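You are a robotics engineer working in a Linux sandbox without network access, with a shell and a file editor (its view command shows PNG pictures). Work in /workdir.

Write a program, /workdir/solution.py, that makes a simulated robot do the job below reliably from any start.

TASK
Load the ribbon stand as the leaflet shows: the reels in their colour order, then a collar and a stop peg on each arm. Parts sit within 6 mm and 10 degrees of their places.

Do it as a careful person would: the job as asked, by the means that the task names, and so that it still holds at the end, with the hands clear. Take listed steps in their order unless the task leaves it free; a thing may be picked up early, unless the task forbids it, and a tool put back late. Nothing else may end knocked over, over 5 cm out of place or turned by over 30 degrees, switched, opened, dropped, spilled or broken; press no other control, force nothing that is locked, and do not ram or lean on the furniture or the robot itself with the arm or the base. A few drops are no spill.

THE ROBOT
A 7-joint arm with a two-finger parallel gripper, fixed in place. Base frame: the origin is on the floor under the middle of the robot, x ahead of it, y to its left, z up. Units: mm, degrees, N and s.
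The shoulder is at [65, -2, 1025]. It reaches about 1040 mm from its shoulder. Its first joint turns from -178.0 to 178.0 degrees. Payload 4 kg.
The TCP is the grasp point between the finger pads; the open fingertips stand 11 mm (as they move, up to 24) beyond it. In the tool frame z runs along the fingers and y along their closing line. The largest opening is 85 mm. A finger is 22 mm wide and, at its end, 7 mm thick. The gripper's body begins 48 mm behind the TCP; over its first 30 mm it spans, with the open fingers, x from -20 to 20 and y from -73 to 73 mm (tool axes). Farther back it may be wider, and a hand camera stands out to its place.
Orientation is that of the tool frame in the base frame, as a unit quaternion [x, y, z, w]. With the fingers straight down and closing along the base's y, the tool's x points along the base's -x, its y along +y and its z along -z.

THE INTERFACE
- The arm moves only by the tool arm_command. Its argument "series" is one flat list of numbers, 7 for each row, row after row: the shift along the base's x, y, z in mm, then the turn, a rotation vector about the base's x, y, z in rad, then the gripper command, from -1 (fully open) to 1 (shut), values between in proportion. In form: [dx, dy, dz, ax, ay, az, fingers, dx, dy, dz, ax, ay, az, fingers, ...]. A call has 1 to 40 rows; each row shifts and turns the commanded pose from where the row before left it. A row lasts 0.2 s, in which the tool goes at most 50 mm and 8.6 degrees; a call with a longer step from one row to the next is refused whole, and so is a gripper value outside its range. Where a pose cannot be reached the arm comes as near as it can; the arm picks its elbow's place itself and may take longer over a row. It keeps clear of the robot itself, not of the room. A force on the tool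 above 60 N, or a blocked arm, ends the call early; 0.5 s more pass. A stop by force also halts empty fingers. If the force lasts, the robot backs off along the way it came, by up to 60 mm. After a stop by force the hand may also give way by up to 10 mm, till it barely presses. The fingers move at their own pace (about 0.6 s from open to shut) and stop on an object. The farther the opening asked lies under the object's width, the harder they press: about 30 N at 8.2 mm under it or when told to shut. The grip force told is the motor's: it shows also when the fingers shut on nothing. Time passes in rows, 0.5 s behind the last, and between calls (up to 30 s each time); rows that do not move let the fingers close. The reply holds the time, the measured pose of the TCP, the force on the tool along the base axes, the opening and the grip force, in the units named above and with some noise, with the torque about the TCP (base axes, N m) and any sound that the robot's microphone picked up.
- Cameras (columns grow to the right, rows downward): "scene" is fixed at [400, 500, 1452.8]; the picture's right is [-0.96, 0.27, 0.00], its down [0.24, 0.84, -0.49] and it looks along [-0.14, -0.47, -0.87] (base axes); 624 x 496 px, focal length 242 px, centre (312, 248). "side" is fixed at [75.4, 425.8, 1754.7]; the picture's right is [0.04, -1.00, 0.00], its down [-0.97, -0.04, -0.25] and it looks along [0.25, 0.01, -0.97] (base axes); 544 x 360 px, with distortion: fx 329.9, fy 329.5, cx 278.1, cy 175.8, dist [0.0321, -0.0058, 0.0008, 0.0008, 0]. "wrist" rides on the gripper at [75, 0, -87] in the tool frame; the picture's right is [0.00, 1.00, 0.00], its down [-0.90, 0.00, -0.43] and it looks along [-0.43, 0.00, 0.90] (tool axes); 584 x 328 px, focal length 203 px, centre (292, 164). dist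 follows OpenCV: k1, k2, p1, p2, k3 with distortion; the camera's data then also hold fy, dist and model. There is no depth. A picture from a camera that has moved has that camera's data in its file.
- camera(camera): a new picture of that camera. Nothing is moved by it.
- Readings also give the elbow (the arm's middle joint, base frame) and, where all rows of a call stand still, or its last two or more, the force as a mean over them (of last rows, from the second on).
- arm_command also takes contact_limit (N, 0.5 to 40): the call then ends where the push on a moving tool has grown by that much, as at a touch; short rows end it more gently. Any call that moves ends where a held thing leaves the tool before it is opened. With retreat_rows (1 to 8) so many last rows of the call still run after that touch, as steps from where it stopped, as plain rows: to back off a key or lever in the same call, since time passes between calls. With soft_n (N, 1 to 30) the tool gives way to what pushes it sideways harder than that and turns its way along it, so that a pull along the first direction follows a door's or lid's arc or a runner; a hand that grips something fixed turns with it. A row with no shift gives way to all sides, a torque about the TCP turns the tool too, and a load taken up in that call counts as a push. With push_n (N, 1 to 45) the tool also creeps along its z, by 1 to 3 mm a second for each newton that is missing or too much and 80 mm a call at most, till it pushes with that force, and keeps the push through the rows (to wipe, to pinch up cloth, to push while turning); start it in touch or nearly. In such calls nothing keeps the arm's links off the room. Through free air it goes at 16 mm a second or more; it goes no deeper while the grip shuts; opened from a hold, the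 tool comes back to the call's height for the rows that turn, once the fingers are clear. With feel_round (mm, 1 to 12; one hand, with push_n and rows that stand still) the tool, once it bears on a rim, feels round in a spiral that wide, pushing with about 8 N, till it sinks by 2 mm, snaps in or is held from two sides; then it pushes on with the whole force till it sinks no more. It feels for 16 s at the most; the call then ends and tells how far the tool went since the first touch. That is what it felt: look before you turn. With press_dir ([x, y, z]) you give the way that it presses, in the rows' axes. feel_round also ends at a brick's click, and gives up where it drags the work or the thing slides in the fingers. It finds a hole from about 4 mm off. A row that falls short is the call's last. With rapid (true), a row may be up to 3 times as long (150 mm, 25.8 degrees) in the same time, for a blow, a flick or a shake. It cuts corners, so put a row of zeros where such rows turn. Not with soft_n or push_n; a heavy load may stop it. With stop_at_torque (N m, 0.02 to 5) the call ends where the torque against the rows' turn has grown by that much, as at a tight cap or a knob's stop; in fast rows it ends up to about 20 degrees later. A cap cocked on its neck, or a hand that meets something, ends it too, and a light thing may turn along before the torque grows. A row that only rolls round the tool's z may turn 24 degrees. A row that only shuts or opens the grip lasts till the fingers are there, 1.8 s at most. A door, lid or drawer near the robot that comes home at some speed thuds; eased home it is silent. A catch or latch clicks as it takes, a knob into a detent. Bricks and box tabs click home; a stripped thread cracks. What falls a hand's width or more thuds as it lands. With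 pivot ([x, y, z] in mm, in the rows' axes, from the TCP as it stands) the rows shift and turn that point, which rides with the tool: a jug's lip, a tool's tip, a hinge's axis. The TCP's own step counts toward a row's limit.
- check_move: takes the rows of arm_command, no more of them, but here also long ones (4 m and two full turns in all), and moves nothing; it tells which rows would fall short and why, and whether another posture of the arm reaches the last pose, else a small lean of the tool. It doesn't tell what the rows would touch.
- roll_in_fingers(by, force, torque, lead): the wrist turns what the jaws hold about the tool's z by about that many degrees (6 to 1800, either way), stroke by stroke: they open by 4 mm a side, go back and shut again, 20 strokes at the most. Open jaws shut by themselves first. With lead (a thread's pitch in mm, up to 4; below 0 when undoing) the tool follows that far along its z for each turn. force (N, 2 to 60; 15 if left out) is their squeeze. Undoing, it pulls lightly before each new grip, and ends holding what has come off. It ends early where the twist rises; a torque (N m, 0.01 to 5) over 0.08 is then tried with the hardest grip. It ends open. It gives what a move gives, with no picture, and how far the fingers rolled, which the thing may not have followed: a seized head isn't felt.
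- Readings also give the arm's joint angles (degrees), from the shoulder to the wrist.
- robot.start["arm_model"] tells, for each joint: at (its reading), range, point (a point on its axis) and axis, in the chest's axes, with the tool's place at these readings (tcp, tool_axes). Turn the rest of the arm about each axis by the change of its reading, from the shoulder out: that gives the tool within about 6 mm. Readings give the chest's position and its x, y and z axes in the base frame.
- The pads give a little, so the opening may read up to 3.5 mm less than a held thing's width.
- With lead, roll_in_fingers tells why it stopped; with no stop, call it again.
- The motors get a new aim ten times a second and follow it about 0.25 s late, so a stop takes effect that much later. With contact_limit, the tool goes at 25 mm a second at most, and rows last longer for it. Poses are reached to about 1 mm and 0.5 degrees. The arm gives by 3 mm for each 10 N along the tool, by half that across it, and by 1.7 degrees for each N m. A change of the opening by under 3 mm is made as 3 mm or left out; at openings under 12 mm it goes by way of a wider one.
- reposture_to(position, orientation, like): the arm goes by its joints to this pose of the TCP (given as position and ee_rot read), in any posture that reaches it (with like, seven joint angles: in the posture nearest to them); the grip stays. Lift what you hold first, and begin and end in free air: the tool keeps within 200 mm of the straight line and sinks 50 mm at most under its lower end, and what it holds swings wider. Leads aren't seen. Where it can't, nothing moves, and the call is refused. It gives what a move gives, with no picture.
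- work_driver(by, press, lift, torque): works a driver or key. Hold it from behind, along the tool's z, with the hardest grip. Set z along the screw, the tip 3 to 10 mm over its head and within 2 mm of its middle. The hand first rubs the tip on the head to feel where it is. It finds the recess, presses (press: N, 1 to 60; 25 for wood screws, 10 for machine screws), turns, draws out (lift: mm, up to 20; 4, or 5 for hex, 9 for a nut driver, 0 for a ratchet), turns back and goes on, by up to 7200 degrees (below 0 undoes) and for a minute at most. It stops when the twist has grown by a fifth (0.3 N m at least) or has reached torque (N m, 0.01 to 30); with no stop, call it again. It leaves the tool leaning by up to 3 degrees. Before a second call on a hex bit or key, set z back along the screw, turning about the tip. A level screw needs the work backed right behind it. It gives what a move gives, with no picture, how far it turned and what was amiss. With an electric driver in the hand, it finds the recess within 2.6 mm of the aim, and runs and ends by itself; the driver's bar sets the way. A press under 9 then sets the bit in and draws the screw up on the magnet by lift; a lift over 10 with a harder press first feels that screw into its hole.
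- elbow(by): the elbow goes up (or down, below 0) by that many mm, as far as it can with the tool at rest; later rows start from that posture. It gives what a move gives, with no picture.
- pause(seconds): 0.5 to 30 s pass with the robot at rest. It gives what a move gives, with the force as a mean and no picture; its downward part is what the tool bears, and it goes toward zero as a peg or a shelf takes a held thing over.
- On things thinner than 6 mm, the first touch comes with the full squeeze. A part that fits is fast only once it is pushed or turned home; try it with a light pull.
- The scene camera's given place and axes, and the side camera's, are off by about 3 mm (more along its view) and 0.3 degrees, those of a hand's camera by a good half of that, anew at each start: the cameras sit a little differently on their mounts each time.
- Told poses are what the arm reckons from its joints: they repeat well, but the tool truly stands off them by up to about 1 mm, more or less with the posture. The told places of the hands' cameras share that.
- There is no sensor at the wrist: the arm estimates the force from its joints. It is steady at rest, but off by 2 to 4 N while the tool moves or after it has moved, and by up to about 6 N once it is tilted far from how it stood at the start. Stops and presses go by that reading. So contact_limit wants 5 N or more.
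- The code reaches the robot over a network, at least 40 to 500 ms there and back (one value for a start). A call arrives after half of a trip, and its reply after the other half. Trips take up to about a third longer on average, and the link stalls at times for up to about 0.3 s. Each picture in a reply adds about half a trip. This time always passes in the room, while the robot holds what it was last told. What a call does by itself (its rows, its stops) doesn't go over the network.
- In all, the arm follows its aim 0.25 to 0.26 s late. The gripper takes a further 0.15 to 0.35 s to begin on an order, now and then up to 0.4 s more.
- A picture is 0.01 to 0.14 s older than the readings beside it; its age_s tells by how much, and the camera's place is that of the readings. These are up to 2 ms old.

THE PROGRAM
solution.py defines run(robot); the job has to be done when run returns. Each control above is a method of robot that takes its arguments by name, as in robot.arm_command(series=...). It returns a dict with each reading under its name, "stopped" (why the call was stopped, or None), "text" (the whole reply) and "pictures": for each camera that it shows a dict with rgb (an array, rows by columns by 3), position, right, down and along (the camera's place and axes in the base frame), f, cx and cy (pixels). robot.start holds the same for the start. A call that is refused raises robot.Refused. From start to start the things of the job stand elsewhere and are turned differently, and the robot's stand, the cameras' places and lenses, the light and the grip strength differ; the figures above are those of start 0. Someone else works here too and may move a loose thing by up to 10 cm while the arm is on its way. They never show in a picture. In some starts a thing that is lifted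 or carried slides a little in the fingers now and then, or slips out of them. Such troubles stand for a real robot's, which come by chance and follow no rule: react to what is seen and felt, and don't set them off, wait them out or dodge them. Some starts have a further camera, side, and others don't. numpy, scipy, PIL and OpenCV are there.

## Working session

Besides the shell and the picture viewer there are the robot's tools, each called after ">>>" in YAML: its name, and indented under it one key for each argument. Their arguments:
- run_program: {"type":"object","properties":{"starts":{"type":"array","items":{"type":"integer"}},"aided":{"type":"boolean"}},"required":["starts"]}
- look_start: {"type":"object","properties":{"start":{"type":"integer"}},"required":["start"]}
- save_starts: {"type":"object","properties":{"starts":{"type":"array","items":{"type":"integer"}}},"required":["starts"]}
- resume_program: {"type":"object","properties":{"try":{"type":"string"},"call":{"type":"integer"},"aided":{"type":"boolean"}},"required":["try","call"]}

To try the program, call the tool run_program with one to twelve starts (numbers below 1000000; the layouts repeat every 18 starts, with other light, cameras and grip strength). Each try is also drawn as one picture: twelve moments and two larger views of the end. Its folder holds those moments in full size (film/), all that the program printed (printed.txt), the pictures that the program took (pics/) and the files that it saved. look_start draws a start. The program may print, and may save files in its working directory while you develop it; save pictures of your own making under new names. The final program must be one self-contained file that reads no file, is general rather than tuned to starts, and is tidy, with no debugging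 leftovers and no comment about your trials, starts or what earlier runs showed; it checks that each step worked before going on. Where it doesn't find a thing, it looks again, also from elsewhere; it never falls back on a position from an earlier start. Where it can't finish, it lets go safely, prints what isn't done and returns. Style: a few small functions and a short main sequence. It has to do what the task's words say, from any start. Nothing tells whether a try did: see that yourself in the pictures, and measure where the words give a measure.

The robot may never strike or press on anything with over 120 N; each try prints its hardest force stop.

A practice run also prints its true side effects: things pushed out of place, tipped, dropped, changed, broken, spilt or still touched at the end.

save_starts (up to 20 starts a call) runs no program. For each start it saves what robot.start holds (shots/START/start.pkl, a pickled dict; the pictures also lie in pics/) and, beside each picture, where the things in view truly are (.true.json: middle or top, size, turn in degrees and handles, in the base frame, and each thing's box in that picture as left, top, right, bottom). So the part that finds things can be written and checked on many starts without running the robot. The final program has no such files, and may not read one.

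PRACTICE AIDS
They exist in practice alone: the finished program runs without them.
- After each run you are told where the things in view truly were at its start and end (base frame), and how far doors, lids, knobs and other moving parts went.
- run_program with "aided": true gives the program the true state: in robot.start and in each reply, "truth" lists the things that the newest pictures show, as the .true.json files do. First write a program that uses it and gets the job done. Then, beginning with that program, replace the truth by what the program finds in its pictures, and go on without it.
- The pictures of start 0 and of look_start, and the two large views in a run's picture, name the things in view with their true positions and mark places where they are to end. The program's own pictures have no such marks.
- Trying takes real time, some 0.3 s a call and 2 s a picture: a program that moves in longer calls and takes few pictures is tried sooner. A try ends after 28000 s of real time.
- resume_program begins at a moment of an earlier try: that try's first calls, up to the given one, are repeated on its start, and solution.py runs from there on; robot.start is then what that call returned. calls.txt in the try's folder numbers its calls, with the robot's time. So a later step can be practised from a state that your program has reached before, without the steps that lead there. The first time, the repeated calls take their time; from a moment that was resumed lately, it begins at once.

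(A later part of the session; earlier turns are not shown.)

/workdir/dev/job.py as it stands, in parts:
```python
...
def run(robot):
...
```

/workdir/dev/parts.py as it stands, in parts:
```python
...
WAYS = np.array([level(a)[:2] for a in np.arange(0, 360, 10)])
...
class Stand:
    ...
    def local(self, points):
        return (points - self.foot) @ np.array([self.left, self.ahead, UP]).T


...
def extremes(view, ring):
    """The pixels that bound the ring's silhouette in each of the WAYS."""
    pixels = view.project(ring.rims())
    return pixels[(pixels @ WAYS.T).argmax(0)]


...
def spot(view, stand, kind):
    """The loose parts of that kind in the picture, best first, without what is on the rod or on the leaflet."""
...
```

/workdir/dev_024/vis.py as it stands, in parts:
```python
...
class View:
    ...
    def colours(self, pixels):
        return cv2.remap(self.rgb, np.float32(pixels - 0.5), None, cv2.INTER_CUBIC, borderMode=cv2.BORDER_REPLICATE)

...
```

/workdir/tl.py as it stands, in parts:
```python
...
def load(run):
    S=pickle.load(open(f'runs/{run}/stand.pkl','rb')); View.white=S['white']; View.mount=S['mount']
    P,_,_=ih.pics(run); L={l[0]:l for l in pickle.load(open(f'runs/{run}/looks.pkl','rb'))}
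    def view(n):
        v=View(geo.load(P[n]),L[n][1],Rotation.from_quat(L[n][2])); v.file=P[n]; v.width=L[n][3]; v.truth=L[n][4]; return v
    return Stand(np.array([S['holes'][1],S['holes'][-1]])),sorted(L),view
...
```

View /workdir/v/a.png

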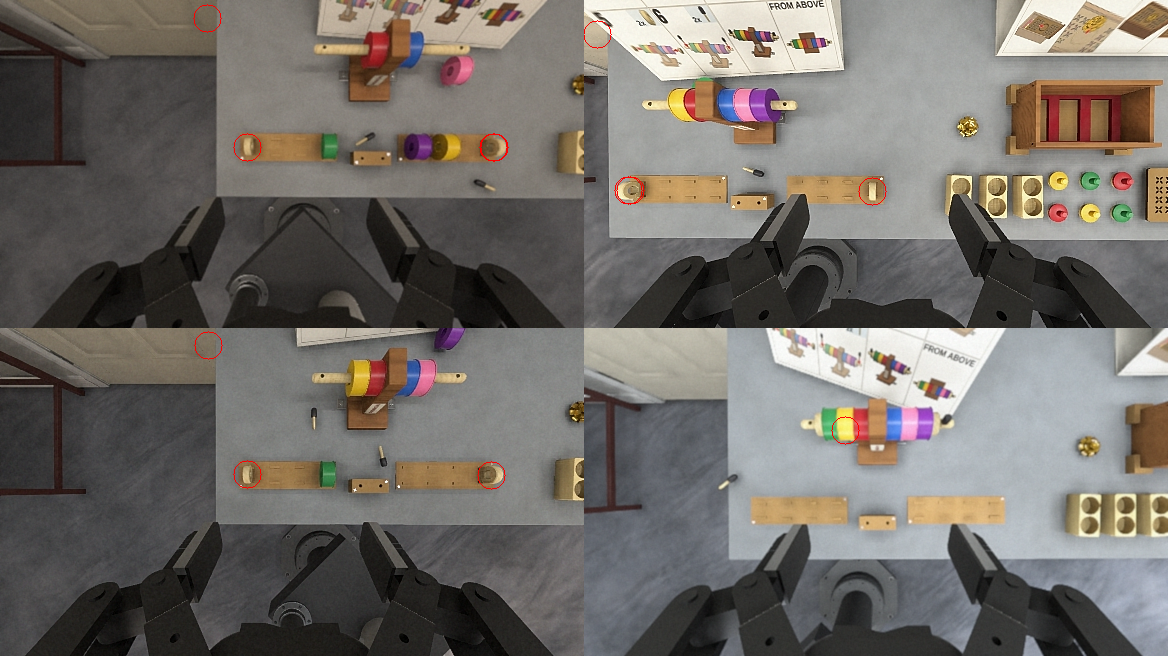

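```bash
cd /workdir && cat > t49.py <<'E'
from tl import *
from multiprocessing import Pool
def work(run):
    st,N,view=load(run); L={l[0]:l for l in pickle.load(open(f'runs/{run}/looks.pkl','rb'))}; seen={}; out=[]
    for n in N:
        loc=st.local(L[n][1])
        if n<44: continue
        key=tuple((loc[:2]/30).round()) if abs(loc[2]-360)<5 else (round(loc[2]/40),round(loc[0]/150))
        seen[key]=seen.get(key,0)+1
        if seen[key]>1 and n not in (153,443,230): continue
        v=view(n); T=L[n][4] or []
        for p in spot(v,st,'collar'):
            ts=[t for t in T if 'collar' in t['name'] and np.linalg.norm(t['centre']-p.centre)<30]
            e=extremes(v,p); c=np.linalg.norm(v.colours((e-2*WAYS)[None])-v.colours((e+2*WAYS)[None]),axis=2)[0]/np.percentile(v.hsv[2],70)
            out.append((bool(ts),float(np.median(c)),p.misfit,run[-2:],n,st.local(p.centre)[:2].round().tolist()))
    return out
R=sum(Pool(2).map(work,[r[5:] for r in sorted(glob.glob('runs/02[56]_start*'))]),[])
t=[r for r in R if r[0]]; print(len(t),np.percentile([r[1] for r in t],[0,1,5,50]))
for r in sorted(t,key=lambda r:r[1])[:5]: print(r)
for r in R:
    if not r[0] and r[2]<1.2: print('%.2f m%.2f'%r[1:3],r[3:])
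E
time python3 t49.py
```

```text
248 [0.11 0.19 0.35 0.53]
(True, 0.10580511391162872, np.float64(1.1576868390258137), '70', 344, [-269.0, -166.0])
(True, 0.11248230934143066, np.float64(1.4673426036601256), '83', 280, [269.0, -166.0])
(True, 0.132784903049469, np.float64(1.5707017794664315), '80', 214, [266.0, -167.0])
(True, 0.2589039206504822, np.float64(0.4918306430637601), '78', 328, [269.0, -166.0])
(True, 0.2799284756183624, np.float64(0.43074764944422594), '81', 307, [-180.0, -65.0])
0.42 m0.55 ('70', 45, [75.0, -157.0])
0.29 m0.65 ('70', 99, [101.0, -188.0])
0.32 m0.91 ('70', 182, [415.0, 298.0])
0.46 m0.44 ('70', 241, [6.0, 281.0])
0.60 m0.88 ('70', 285, [242.0, -71.0])
0.10 m0.56 ('70', 443, [362.0, 188.0])
0.41 m0.76 ('72', 262, [329.0, -183.0])
0.22 m1.15 ('72', 375, [354.0, 156.0])
0.56 m0.50 ('73', 110, [-312.0, -177.0])
0.29 m0.66 ('75', 45, [98.0, -187.0])
0.78 m1.19 ('75', 425, [-38.0, 295.0])
0.84 m0.44 ('75', 512, [-67.0, 325.0])
0.04 m1.18 ('78', 78, [361.0, 132.0])
0.06 m0.82 ('78', 230, [356.0, 120.0])
0.48 m0.84 ('78', 328, [-333.0, -176.0])
0.09 m0.95 ('78', 427, [418.0, 65.0])
0.74 m1.16 ('78', 429, [5.0, 12.0])
0.42 m1.04 ('82', 361, [296.0, -165.0])
0.24 m0.75 ('74', 185, [93.0, -192.0])
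0.66 m1.15 ('74', 198, [162.0, 299.0])
0.37 m0.69 ('77', 152, [94.0, -188.0])
0.05 m1.00 ('77', 475, [408.0, 196.0])
0.36 m0.64 ('79', 45, [100.0, -188.0])
0.05 m0.78 ('79', 78, [368.0, 212.0])
0.64 m0.71 ('79', 428, [73.0, 18.0])
0.04 m0.72 ('80', 153, [360.0, 115.0])
0.28 m0.58 ('80', 157, [330.0, -175.0])
0.59 m1.19 ('80', 317, [-15.0, -10.0])
0.51 m0.92 ('80', 392, [294.0, -167.0])
0.60 m0.49 ('81', 108, [130.0, 230.0])
0.34 m0.83 ('81', 108, [-339.0, -184.0])
0.21 m1.14 ('81', 584, [255.0, 282.0])
0.25 m0.82 ('83', 132, [96.0, -189.0])
0.52 m0.91 ('83', 284, [-321.0, -175.0])
0.04 m1.12 ('84', 468, [414.0, 217.0])
real	1m47.120s
user	3m28.706s
sys	0m0.497s
```

```bash
cd /workdir && ls && cat build.sh && wc -l dev/*.py && cat dev/base.py dev/vis.py
```

```text
build.sh
cal0.npy
dev
dev_014
dev_019
dev_022
dev_024
dig.sh
e1.py
e2.py
e3.py
e4.py
e5.py
ed.py
geo.py
ih.py
lib0.py
loose.pkl
mc.py
mm.py
mont.py
pics
rep.py
runs
seg.sh
shots
show.py
solution.py
solution_v1.py
start0
t1.py
t10.py
t11.py
t12.py
t13.py
t14.py
t15.py
t16.py
t17.py
t18.py
t19.py
t2.py
t20.py
t21.py
t22.py
t23.py
t24.py
t25.py
t26.py
t27.py
t28.py
t29.py
t3.py
t30.py
t31.py
t32.py
t33.py
t34.py
t35.py
t36.py
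t37.py
t38.py
t39.py
t4.py
t40.py
t41.py
t42.py
t43.py
t44.py
t45.py
t46.py
t47.py
t48.py
t49.py
t5.py
t6.py
t7.py
t8.py
t9.py
tl.py
v
zg.py
#!/bin/bash
cd /workdir; cat dev/base.py dev/vis.py dev/parts.py dev/job.py > solution.py
[ "$1" = clean ] || cat dev/dbg.py >> solution.py
[ "$1" = fault ] && cat dev/fault.py >> solution.py
python3 -c "import solution"
  165 dev/base.py
  121 dev/dbg.py
   28 dev/fault.py
   24 dev/fault_old.py
  475 dev/job.py
  172 dev/parts.py
  121 dev/vis.py
 1106 total
from contextlib import suppress
from itertools import chain, combinations, product

import cv2
import numpy as np
from scipy.ndimage import map_coordinates
from scipy.optimize import least_squares
from scipy.spatial.transform import Rotation

UP = np.array([0.0, 0.0, 1.0])
LENS = np.array([75.0, 0.0, -87.0])     # the wrist camera's place and axes in the tool frame
LENS_AXES = Rotation.from_euler("zy", [90, -25.5], degrees=True)
OPEN = 85.2


def unit(v):
    return v / np.linalg.norm(v, axis=-1, keepdims=True)


def level(heading):
    return np.array([np.cos(np.radians(heading)), np.sin(np.radians(heading)), 0.0])


def bearing(v):
    return np.degrees(np.arctan2(v[1], v[0]))


def wrap(angle):
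    return (angle + 180) % 360 - 180


def attitude(heading, pitch=0.0, roll=0.0):
    """Fingers down and the camera facing `heading`; `pitch` tips the fingers that way, `roll` to its left."""
    return Rotation.from_euler("ZXY", [heading, roll, 180 - pitch], degrees=True)


def turn_between(one, other):
    return np.degrees((one * other.inv()).magnitude())


class Retry(Exception):
    """A step did not work; it is begun again from a new look."""


class Arm:
    def __init__(self, robot):
        self.robot, self.state, self.opening = robot, robot.start, OPEN
        self.held = None        # the part in the fingers, in the tool's frame
        self.blocked = []       # poses that have failed in the present step, each with a penalty
        self.shoulder = np.array(robot.start["chest position"]) + robot.start["arm_model"]["point"][0] * np.array([1, 1, 0])

    @property
    def position(self):
        return np.array(self.state["position"], float)

    @property
    def rotation(self):
        return Rotation.from_quat(self.state["ee_rot"])

    def move(self, position, rotation=None, step=35.0, touch=None):
        """Moves straight. With `touch` (N) it stops at a contact; any other stop is trouble."""
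        shift = position - self.position
        turn = np.zeros(3) if rotation is None else (rotation * self.rotation.inv()).as_rotvec()
        count = int(max(np.linalg.norm(shift) / step, np.linalg.norm(turn) / 0.12)) + 1
        rows = [[*(shift / count), *(turn / count), 1 - 2 * self.opening / OPEN]] * count
        guard = {"contact_limit": touch} if touch else {}
        for i in range(0, count, 40):
            self.state = self.robot.arm_command(series=np.ravel(rows[i:i + 40]).tolist(), **guard)
            if self.state["stopped"] and touch:
                return
            if self.state["stopped"]:
                raise Retry(self.state["stopped"])

    def approach(self, position, rotation):
        """Moves slowly to a pose near other things, and gives up at a touch."""
        if np.linalg.norm(position - self.position) > 3 or turn_between(rotation, self.rotation) > 1:
            self.move(position, rotation, touch=15)
            if self.state["stopped"]:
                self.give_up(position, rotation, self.state["stopped"])

    def settle(self, position, rotation, within):
        for _ in range(5):
            self.move(position, rotation)
            if np.linalg.norm(self.position - position) < within:
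                return

    def rest(self):
        self.state = self.robot.pause(seconds=0.5)

    def grip(self, opening):
        self.opening = opening
        self.state = self.robot.arm_command(series=[0.0] * 6 + [1 - 2 * opening / OPEN])

    def back_off(self, distance):
        self.move(self.position - self.rotation.apply([0, 0, distance]), step=20)

    def look(self):
        return View(self.robot.camera(camera="wrist")["pictures"]["wrist"], self.position, self.rotation)

    def feel_round(self, way, width):
        """Presses lightly that way and spirals till what is held sinks in."""
        self.state = self.robot.arm_command(series=[0.0] * 6 + [1.0], push_n=8, feel_round=width, press_dir=way.tolist())

    def posture(self, position, rotation):
        """Joint angles for a pose with the elbow up and the wrist bent, or None if it is not well within reach."""
        model = self.robot.start["arm_model"]
        wrist = position - rotation.apply([0, 0, 310]) - self.shoulder
        if not 280 < np.linalg.norm(wrist) < 722:
            return None
        joints = list(zip(model["at"], np.array(model["axis"]), np.array(model["point"])))
        tool = np.vstack([model["tcp"], model["tcp"] + 300 * np.array(model["tool_axes"])])
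        goal = position - self.robot.start["chest position"] + np.vstack([np.zeros(3), 300 * rotation.as_matrix().T])

        def miss(angles):
            points = tool
            for angle, (at, axis, point) in reversed(list(zip(np.insert(angles, 2, 0), joints))):
                points = (points - point) @ cv2.Rodrigues(np.radians(at - angle) * axis)[0] + point
            return (points - goal).ravel()

        roll = wrap(180 - bearing(wrist) + bearing(rotation.apply([-1, 0, 0])))
        found = least_squares(miss, [bearing(wrist), 30, 70, 0, 80, roll], max_nfev=30)
        angles = wrap(np.insert(found.x, 2, 0))
        low, high = np.transpose(model["range"])
        free = np.all((angles > low + 6) & (angles < high - 6)) and max(abs(angles[[0, 4]])) < 100 and angles[5] > 14
        return angles if free and found.cost < 1 else None

    def swing(self, position, rotation, detour=True):
        """Goes by the joints, so that the elbow stays up and the wrist turns the way that is free."""
        like = self.posture(position, rotation)
        if like is None:
            self.give_up(position, rotation, "out of reach")
        roll = like[6] - self.state["joint angles"][6]
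        if abs(roll) > 160:
            self.move(self.position, self.rotation * Rotation.from_euler("z", -roll / 2, degrees=True))
        try:
            self.state = self.robot.reposture_to(position=position.tolist(), orientation=rotation.as_quat().tolist(), like=like.tolist())
        except self.robot.Refused as refusal:
            if not detour:
                self.give_up(position, rotation, refusal)
            azimuth = bearing((self.position + position) / 2 - self.shoulder)
            upright = attitude(azimuth + 180 + (like[6] + self.state["joint angles"][6]) / 2)
            self.swing(self.shoulder + 450 * level(azimuth), upright, False)
            self.swing(position, rotation, False)
        if self.state["stopped"]:
            raise Retry(self.state["stopped"])

    def glide(self, position, rotation, step, clear):
        """Goes straight, with the wrist rolling the way that is free, if all that way is in reach and `clear`. Tells whether it did."""
        like, origin, start = self.posture(position, rotation), self.position, self.rotation
        if like is None:
            return False
        roll = UP * np.radians(self.state["joint angles"][6] - like[6])
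        rest = (rotation * (start * Rotation.from_rotvec(roll)).inv()).as_rotvec()
        stages = int(abs(roll[2]) + np.linalg.norm(rest)) + 1
        way = [(origin + share * (position - origin), Rotation.from_rotvec(share * rest) * start * Rotation.from_rotvec(share * roll))
               for share in np.linspace(0, 1, 8 * stages + 1)[1:]]
        if not all(clear(*pose) and self.posture(*pose) is not None for pose in way):
            return False
        for pose in way[7::8]:
            self.move(*pose, step)
        return turn_between(self.rotation, rotation) < 5

    def give_up(self, position, rotation, reason, penalty=20):
        self.blocked.append((position, rotation, penalty))
        raise Retry(reason)


# Ranges of hue and saturation for each colour. Each further range widens the ones before it. The rod is as pale as a collar.
COLOURS = {
    "red": [(348, 372, 0.5, 1)], "purple": [(262, 305, 0.3, 1)], "blue": [(205, 235, 0.35, 1)], "green": [(105, 165, 0.3, 1)],
    "pink": [(312, 348, 0.3, 0.75), (312, 348, 0.15, 0.75)],
    "yellow": [(39, 64, 0.7, 1), (46, 64, 0.45, 1), (50, 66, 0.2, 1)],
    "collar": [(39, 66, 0.17, 0.45), (37, 66, 0.12, 0.5), (35, 66, 0.12, 0.55), (32, 66, 0.12, 0.45)],
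    "brown": [(12, 35, 0.35, 1)],
}
ROD_END, ROD_RADIUS, ROD_HEIGHT, HOLE_AT, HOLE_RISE = 136.0, 8.0, 110.0, 118.0, 6.8
RINGS = ("red", "yellow", "green", "blue", "pink", "purple", "collar")
LEFT, RIGHT = 1, -1


class View:
    """One picture of the wrist camera, with the hand's pose at that moment."""
    white = None                # colour of the grey table
    mount = np.zeros(6)         # how the camera sits off its nominal place: mm and degrees

    def __init__(self, picture, position, rotation):
        self.picture, self.position, self.rotation = picture, position, rotation
        rgb = picture["rgb"].astype(np.float32)
        if View.white is None:
            light = rgb[rgb.sum(2) > np.percentile(rgb.sum(2), 60)]
            View.white = np.median(light / light[:, 1:2], axis=0)
        self.rgb = rgb / View.white
        self.hsv = cv2.split(cv2.cvtColor(cv2.GaussianBlur(self.rgb, (0, 0), 0.7), cv2.COLOR_RGB2HSV))
        self.middle = np.array([picture["cx"], picture["cy"]])
        self.rings = []         # the loose rings, where they have been looked for
        self.place()

    def place(self):
        self.eye = self.position + self.rotation.apply(LENS + View.mount[:3])
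        self.axes = (self.rotation * LENS_AXES * Rotation.from_rotvec(View.mount[3:], degrees=True)).as_matrix()
        return self

    def project(self, points):
        seen = (points - self.eye) @ self.axes
        return self.middle + self.picture["f"] * seen[..., :2] / np.maximum(seen[..., 2:], 1)

    def onto(self, pixels, height):
        """Where the pixels' rays meet a level plane."""
        rays = np.insert(pixels - self.middle, 2, self.picture["f"], axis=-1) @ self.axes.T
        return self.eye + rays * (height - self.eye[2]) / np.minimum(rays[..., 2:], -1)

    def sample(self, image, points):
        pixels = np.atleast_2d(self.project(points).astype(np.float32) - 0.5)
        return map_coordinates(image, [pixels[..., 1], pixels[..., 0]], order=1, cval=np.nan)

    def colours(self, pixels):
        return cv2.remap(self.rgb, np.float32(pixels - 0.5), None, cv2.INTER_CUBIC, borderMode=cv2.BORDER_REPLICATE)

    def edges(self, pixels, ways):
        """How far along each way the strongest edge near each pixel lies."""
        steps = np.arange(-4, 4.1, 0.25)
        colours = self.colours(pixels[:, None] + steps[:, None] * ways[:, None])
        weights = (np.linalg.norm(colours[:, 4:] - colours[:, :-4], axis=2) + 0.1) ** 4 * np.exp(-steps[2:-2] ** 2 / 4)
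        return (pixels * ways).sum(1) + weights @ steps[2:-2] / weights.sum(1)

    def masks(self, colour):
        hue, saturation, value = self.hsv
        ranges = [((hue - a) % 360 < b - a) & (saturation > c) & (saturation <= d) for a, b, c, d in COLOURS[colour]]
        return np.uint8(np.logical_or.accumulate(ranges) & (saturation * value > 17))

    def outlines(self, colour):
        """For each width of the colour's range, the outlines of its patches."""
        found = [cv2.findContours(cv2.medianBlur(mask, 3), cv2.RETR_EXTERNAL, cv2.CHAIN_APPROX_NONE)[0]
                 for mask in self.masks(colour)]
        return [[outline[:, 0] + 0.5 for outline in outlines if len(outline) >= 10] for outlines in found]


def spot_rod(view):
    """The rod's two ends, from two pale bars in line with a brown post between them."""
    drop = 400.0
    bars = [view.onto(o, view.eye[2] - drop)[:, :2].astype(np.float32) for o in view.outlines("collar")[1] if len(o) > 40]
    best, ends = 0, None
    for one, other in combinations(bars, 2):
        middle, (length, width), angle = cv2.minAreaRect(np.vstack([one, other]))
        if width > length:
            length, width, angle = width, length, angle + 90
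        areas = np.array([cv2.contourArea(one), cv2.contourArea(other)])
        if not 9 * width < length < 30 * width or areas.min() < 0.17 * length * width or length < best:
            continue
        line = np.append(middle, view.eye[2] - drop) + np.outer(np.linspace(-0.5, 0.5, 41), level(angle)) * length
        if np.nansum(view.sample(np.float32(view.masks("brown")[0]), line[17:24])) > 2:
            best, ends = length, view.eye + (line[[0, -1]] - view.eye) * 2 * ROD_END / length
    return ends


def spot_hole(view, near, slack):
    """The pixel of the dark peg hole, with pale wood round it, within `slack` mm of where it is expected."""
    x, y = np.mgrid[-20:20:0.4, -20:20:0.4]
    points = near + np.dstack([x, y, 0 * x])
    patch = view.sample(view.rgb[..., 0], points)
    rise = unit(view.eye - near)[2]
    if np.isnan(patch).any() or rise < 0.5:
        return None
    spots = cv2.GaussianBlur(patch, (0, 0), 4) - cv2.morphologyEx(patch, cv2.MORPH_CLOSE, np.ones((31, 31)))
    i = np.where(np.hypot(x, y) < slack, spots, np.inf).argmin()
    around = np.hypot(x - x.flat[i], y - y.flat[i])
    dark, wood = patch[around < 2].min(), np.percentile(patch[around < 9], 85)
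    weight = np.clip(((wood + dark) / 2 - patch) / (wood - dark), 0, 0.3) * (around < 5.5)
    pale = view.sample(np.float32(view.masks("collar")[-1]), points[abs(around - 6.5) < 0.5]).mean()
    if dark > 0.6 * wood or pale < 0.5 or not 20 < 0.16 * (weight > 0).sum() < 70:
        return None
    return view.project((points * weight[..., None]).sum((0, 1)) / weight.sum())


def adjust(holes, sightings):
    """Fits both holes and the camera's seat on its mount to all sightings of the holes."""
    def errors(x):
        View.mount, holes = x[:6], x[6:].reshape(2, 3)
        seen = [(view.place().project(holes[i]) - pixel) / 0.25 for view, i, pixel in sightings]
        shape = [np.linalg.norm(holes[0] - holes[1]) - 2 * HOLE_AT, holes[0, 2] - holes[1, 2]]
        return np.concatenate([*seen, x[:3] / [1.5, 1.2, 2.5], x[3:6] / 0.2, np.array(shape) / 0.4, (holes.ravel() - start) / 20])

    start = holes.ravel()
    fit = least_squares(errors, np.r_[View.mount, start], loss="soft_l1", x_scale="jac")
    View.mount = fit.x[:6]
    return fit.x[6:].reshape(2, 3)
```

```bash
cd /workdir && cat dev/parts.py
```

```text
# Each part is round about its axis: (radius, place along the axis) of its rims.
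SHAPES = {"collar": [(18.5, -7), (20, -5.5), (20, 5.5), (18.5, 7)], "peg": [(5, -11), (7, -8), (7, 8), (5, 11), (3, 35), (2, 37)]}
REEL_SHAPE, BORE = [(28.6, -13), (29, -12.6), (29, 12.6), (28.6, 13)], 9.4
WAYS = np.array([level(a)[:2] for a in np.arange(0, 360, 10)])
DISC = np.array([(x, y, 0) for x, y in product(np.linspace(-1, 1, 31), repeat=2) if np.hypot(x, y) <= 1])


class Stand:
    """The stand's frame: to the left along the rod, ahead (away from the robot), above the table."""

    def __init__(self, holes):
        self.holes = {LEFT: holes[0], RIGHT: holes[1]}
        self.left = unit((holes[0] - holes[1]) * [1, 1, 0])
        self.ahead = np.cross(self.left, UP)
        self.foot = holes.mean(0) - UP * (ROD_HEIGHT + HOLE_RISE)
        self.table = self.foot[2]
        self.snug = {LEFT: False, RIGHT: False}     # whether an arm's rings have been pushed up to the post

    def at(self, left, ahead, height):
        return self.foot + left * self.left + ahead * self.ahead + height * UP

    def local(self, points):
        return (points - self.foot) @ np.array([self.left, self.ahead, UP]).T


class Part:
    """A reel (named by its colour), collar or peg. A peg's axis runs from its head's centre to its tip."""

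    def __init__(self, kind, centre, axis):
        self.kind, self.centre, self.axis, self.misfit = kind, centre, axis, 0.0
        self.shape = np.array(SHAPES.get(kind, REEL_SHAPE), float)
        self.radius, self.half = self.shape[:, 0].max(), -self.shape[0, 1]

    @property
    def pitch(self):
        """For a held part, the hand's pitch that lays its axis level."""
        return wrap(2 * bearing([self.axis[0], -self.axis[2]])) / 2

    def gripped(self, position, rotation):
        """The part in the frame of a hand that has shut on it, by its round side or by its faces."""
        centre, axis = rotation.inv().apply([self.centre - position, self.axis])
        return Part(self.kind, centre * [1, 0, 1], unit(axis * ([0, 1, 0] if abs(axis[1]) > 0.8 else [1, 0, 1])))

    def fits(self, width):
        """For a held part, whether the fingers' opening agrees with it."""
        spans = [self.half] if self.axis[1] else self.shape[:, 0]
        return width > 2.5 and any(-3.5 < width - 2 * span < 2 + span / 7 for span in spans)

    def placed(self, position, rotation):
        """A held part as it lies when the hand has that pose."""
        return Part(self.kind, position + rotation.apply(self.centre), rotation.apply(self.axis))

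    def distance(self, points):
        along = (points - self.centre) @ self.axis
        across = np.linalg.norm(np.cross(points - self.centre, self.axis), axis=1)
        return np.hypot(np.maximum(abs(along) - self.half, 0), np.maximum(across - self.radius, 0))

    def rims(self):
        across = unit(np.cross(self.axis, [0.5, 0.5, 0.7]))
        circle = WAYS @ np.array([across, np.cross(self.axis, across)])
        return np.vstack([self.centre + along * self.axis + radius * circle for radius, along in self.shape])


def extremes(view, ring):
    """The pixels that bound the ring's silhouette in each of the WAYS."""
    pixels = view.project(ring.rims())
    return pixels[(pixels @ WAYS.T).argmax(0)]


def fit(view, ring, reach):
    """Slides and turns the ring on the table till its silhouette reaches that far in each of the WAYS."""
    def moved(x):
        return Part(ring.kind, ring.centre + [x[0], x[1], 0], Rotation.from_rotvec(UP * x[2] / 30).apply(ring.axis))

    found = least_squares(lambda x: np.r_[(extremes(view, moved(x)) * WAYS).sum(1) - reach, x / 200], np.ones(3),
                          loss="soft_l1", f_scale=0.5, diff_step=1e-3, ftol=1e-3, max_nfev=25)
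    ring = moved(found.x)
    ring.misfit = np.abs(found.fun).mean()
    return ring


def find_face(view, ring):
    """Searches from coarse to fine for the pose in the tool's frame where the held ring shows its colour and the sharpest rims."""
    circle = np.insert(WAYS, 0, 0, axis=1)
    face = ring.shape[0, 0]
    rims = [(face, ring.half, circle), (BORE, ring.half, circle), (face, -ring.half, circle[circle[:, 2] < -0.7])]
    points = np.vstack([radius * ways + [along, 0, 0] for radius, along, ways in rims])
    outward = np.vstack([ways for _, _, ways in rims])
    band = np.vstack([radius * circle[::3] + [ring.half, 0, 0] for radius in (BORE + 3, face - 3)])
    mask = np.float32(view.masks(ring.kind)[-1])
    sight = unit(-LENS)
    slides = np.array([2 * sight, np.cross(sight, [0, 1, 0]), [0, 1, 0]])

    def score(centres, pitch, reach):
        turn = view.rotation * Rotation.from_euler("y", pitch, degrees=True)
        middles = view.position + view.rotation.apply(centres)[:, None]
        inner, outer = (view.colours(view.project(middles + turn.apply(points + d * outward))) for d in (-reach, reach))
        coloured = np.nan_to_num(view.sample(mask, middles + turn.apply(band))).mean(1)
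        return np.sqrt(np.linalg.norm(inner - outer, axis=2)).mean(1) * (0.2 + np.minimum(coloured, 0.85))

    centres, pitch = np.array(list(product(np.arange(-18, 18, 1.5), (-1, 1), np.arange(-33, 26, 1.5)))), ring.pitch
    for step, count in ((1.5, 6), (0.7, 3), (0.3, 3), (0.15, 3)):
        pitches = pitch + 3 * step * np.arange(-count, count + 1)
        scores = np.array([score(centres, a, max(step, 0.6)) for a in pitches])
        i, j = np.unravel_index(scores.argmax(), scores.shape)
        centre, pitch = centres[j], pitches[i]
        centres = centre + 0.46 * step * np.array(list(product(range(-3, 4), range(-3, 4), (-1, 0, 1)))) @ slides
    return Part(ring.kind, centre * [1, 0, 1], Rotation.from_euler("y", pitch, degrees=True).apply([1, 0, 0]))


def spot_rings(view, stand, kind):
    """The reels or collars of that kind that stand on edge or lie flat, each fitted both ways."""
    model, rings = Part(kind, UP, UP), []
    core = np.float32(view.masks(kind)[:2].max(0))
    for outline in chain(*view.outlines(kind)):
        rim = view.onto(outline, stand.table + model.radius)
        if not 0.5 < cv2.contourArea(cv2.convexHull(rim[:, :2].astype(np.float32))) / (4 * model.radius * model.half) < 5:
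            continue
        corners = outline[(outline @ WAYS.T).argmax(0)]
        poses = [(level(a), model.radius + 2) for a in (0, 60, 120)] + [(UP, model.half)]
        ring = min((fit(view, Part(kind, view.onto(outline.mean(0), stand.table + height), axis), view.edges(corners, WAYS))
                    for axis, height in poses), key=lambda ring: ring.misfit)
        ring = rough = fit(view, ring, (corners * WAYS).sum(1) + 0.5)
        for _ in range(3):
            ring = fit(view, ring, view.edges(extremes(view, ring), WAYS))
        ring.misfit = rough.misfit
        if ring.misfit < 2 and np.mean(view.sample(core, 0.75 * ring.rims() + 0.25 * ring.centre) > 0.5) > 0.15:
            rings.append(ring)
    return rings


def spot_pegs(view, stand):
    """The loose pegs: a dark grey spot of the head's size, with a narrow pale streak beside it unless the peg stands on its tip."""
    pixel = (view.eye[2] - stand.table) / view.picture["f"]
    value = cv2.GaussianBlur(view.hsv[2], (0, 0), 3.5 / pixel)
    table = np.percentile(value, 70)
    streak = cv2.GaussianBlur(view.rgb @ np.float32([0, 2, -1.2]), (0, 0), 1 / pixel) / table
    spots = np.argwhere((value == cv2.erode(value, np.ones((7, 7)))) & (value < 0.7 * table))[:, ::-1] + 0.5
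    ways, pegs = np.c_[WAYS, np.zeros(len(WAYS))], []
    for head in view.onto(spots, stand.table + 7):
        dark, around = view.sample(value, head)[0], np.median(view.sample(value, head + 20 * ways))
        if not around > max(1.4 * dark, 0.6 * table):
            continue
        for _ in range(3):
            inside = view.sample(view.hsv[2], head + 15.5 * DISC) < 0.6 * dark + 0.4 * around
            head = head + np.average(15.5 * DISC, 0, inside + 1e-6)
        shafts = head + np.array([18, 24, 30])[:, None, None] * ways
        flanks = [view.sample(streak, shafts + side * np.cross(ways, UP)) for side in (-8, 8)]
        score = np.nan_to_num(view.sample(streak, shafts) - np.maximum(*flanks), nan=-1).mean(0)
        tint = 2 * view.sample(view.hsv[1], head)[0]
        if score.max() > 0.09 and 0.24 < inside.mean() < 0.83:
            pegs.append(Part("peg", head, unit(np.maximum(score / score.max() - 0.5, 0) * (ways @ ways[score.argmax()] > 0.9) @ ways)))
            pegs[-1].misfit = 0.15 / score.max() + tint
        if 0.15 < inside.mean() < 0.83 and score.max() < 0.25 and view.sample(value, head + 24 * ways).min() > 1.8 * dark:
            pegs.append(Part("peg", view.onto(view.project(head), stand.table + 37), -UP))
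            pegs[-1].misfit = 0.6 + tint
    return pegs


def spot(view, stand, kind):
    """The loose parts of that kind in the picture, best first, without what is on the rod or on the leaflet."""
    rod = view.project(np.array([stand.at(left, 0, ROD_HEIGHT + up) for left in np.arange(-ROD_END, ROD_END, 3) for up in (0, 15)]))
    margin = 14 * view.picture["f"] / (view.eye[2] - stand.table)
    parts = []
    for part in sorted(spot_pegs(view, stand) if kind == "peg" else spot_rings(view, stand, kind), key=lambda p: p.misfit):
        left, ahead, _ = stand.local(part.centre)
        if (abs(left) < 430 and -330 < ahead < (170 if kind == "peg" else 330) and np.linalg.norm(rod - view.project(part.centre), axis=1).min() > margin
                and all(np.linalg.norm(part.centre - other.centre) > part.radius for other in parts)):
            parts.append(part)
    return parts
```

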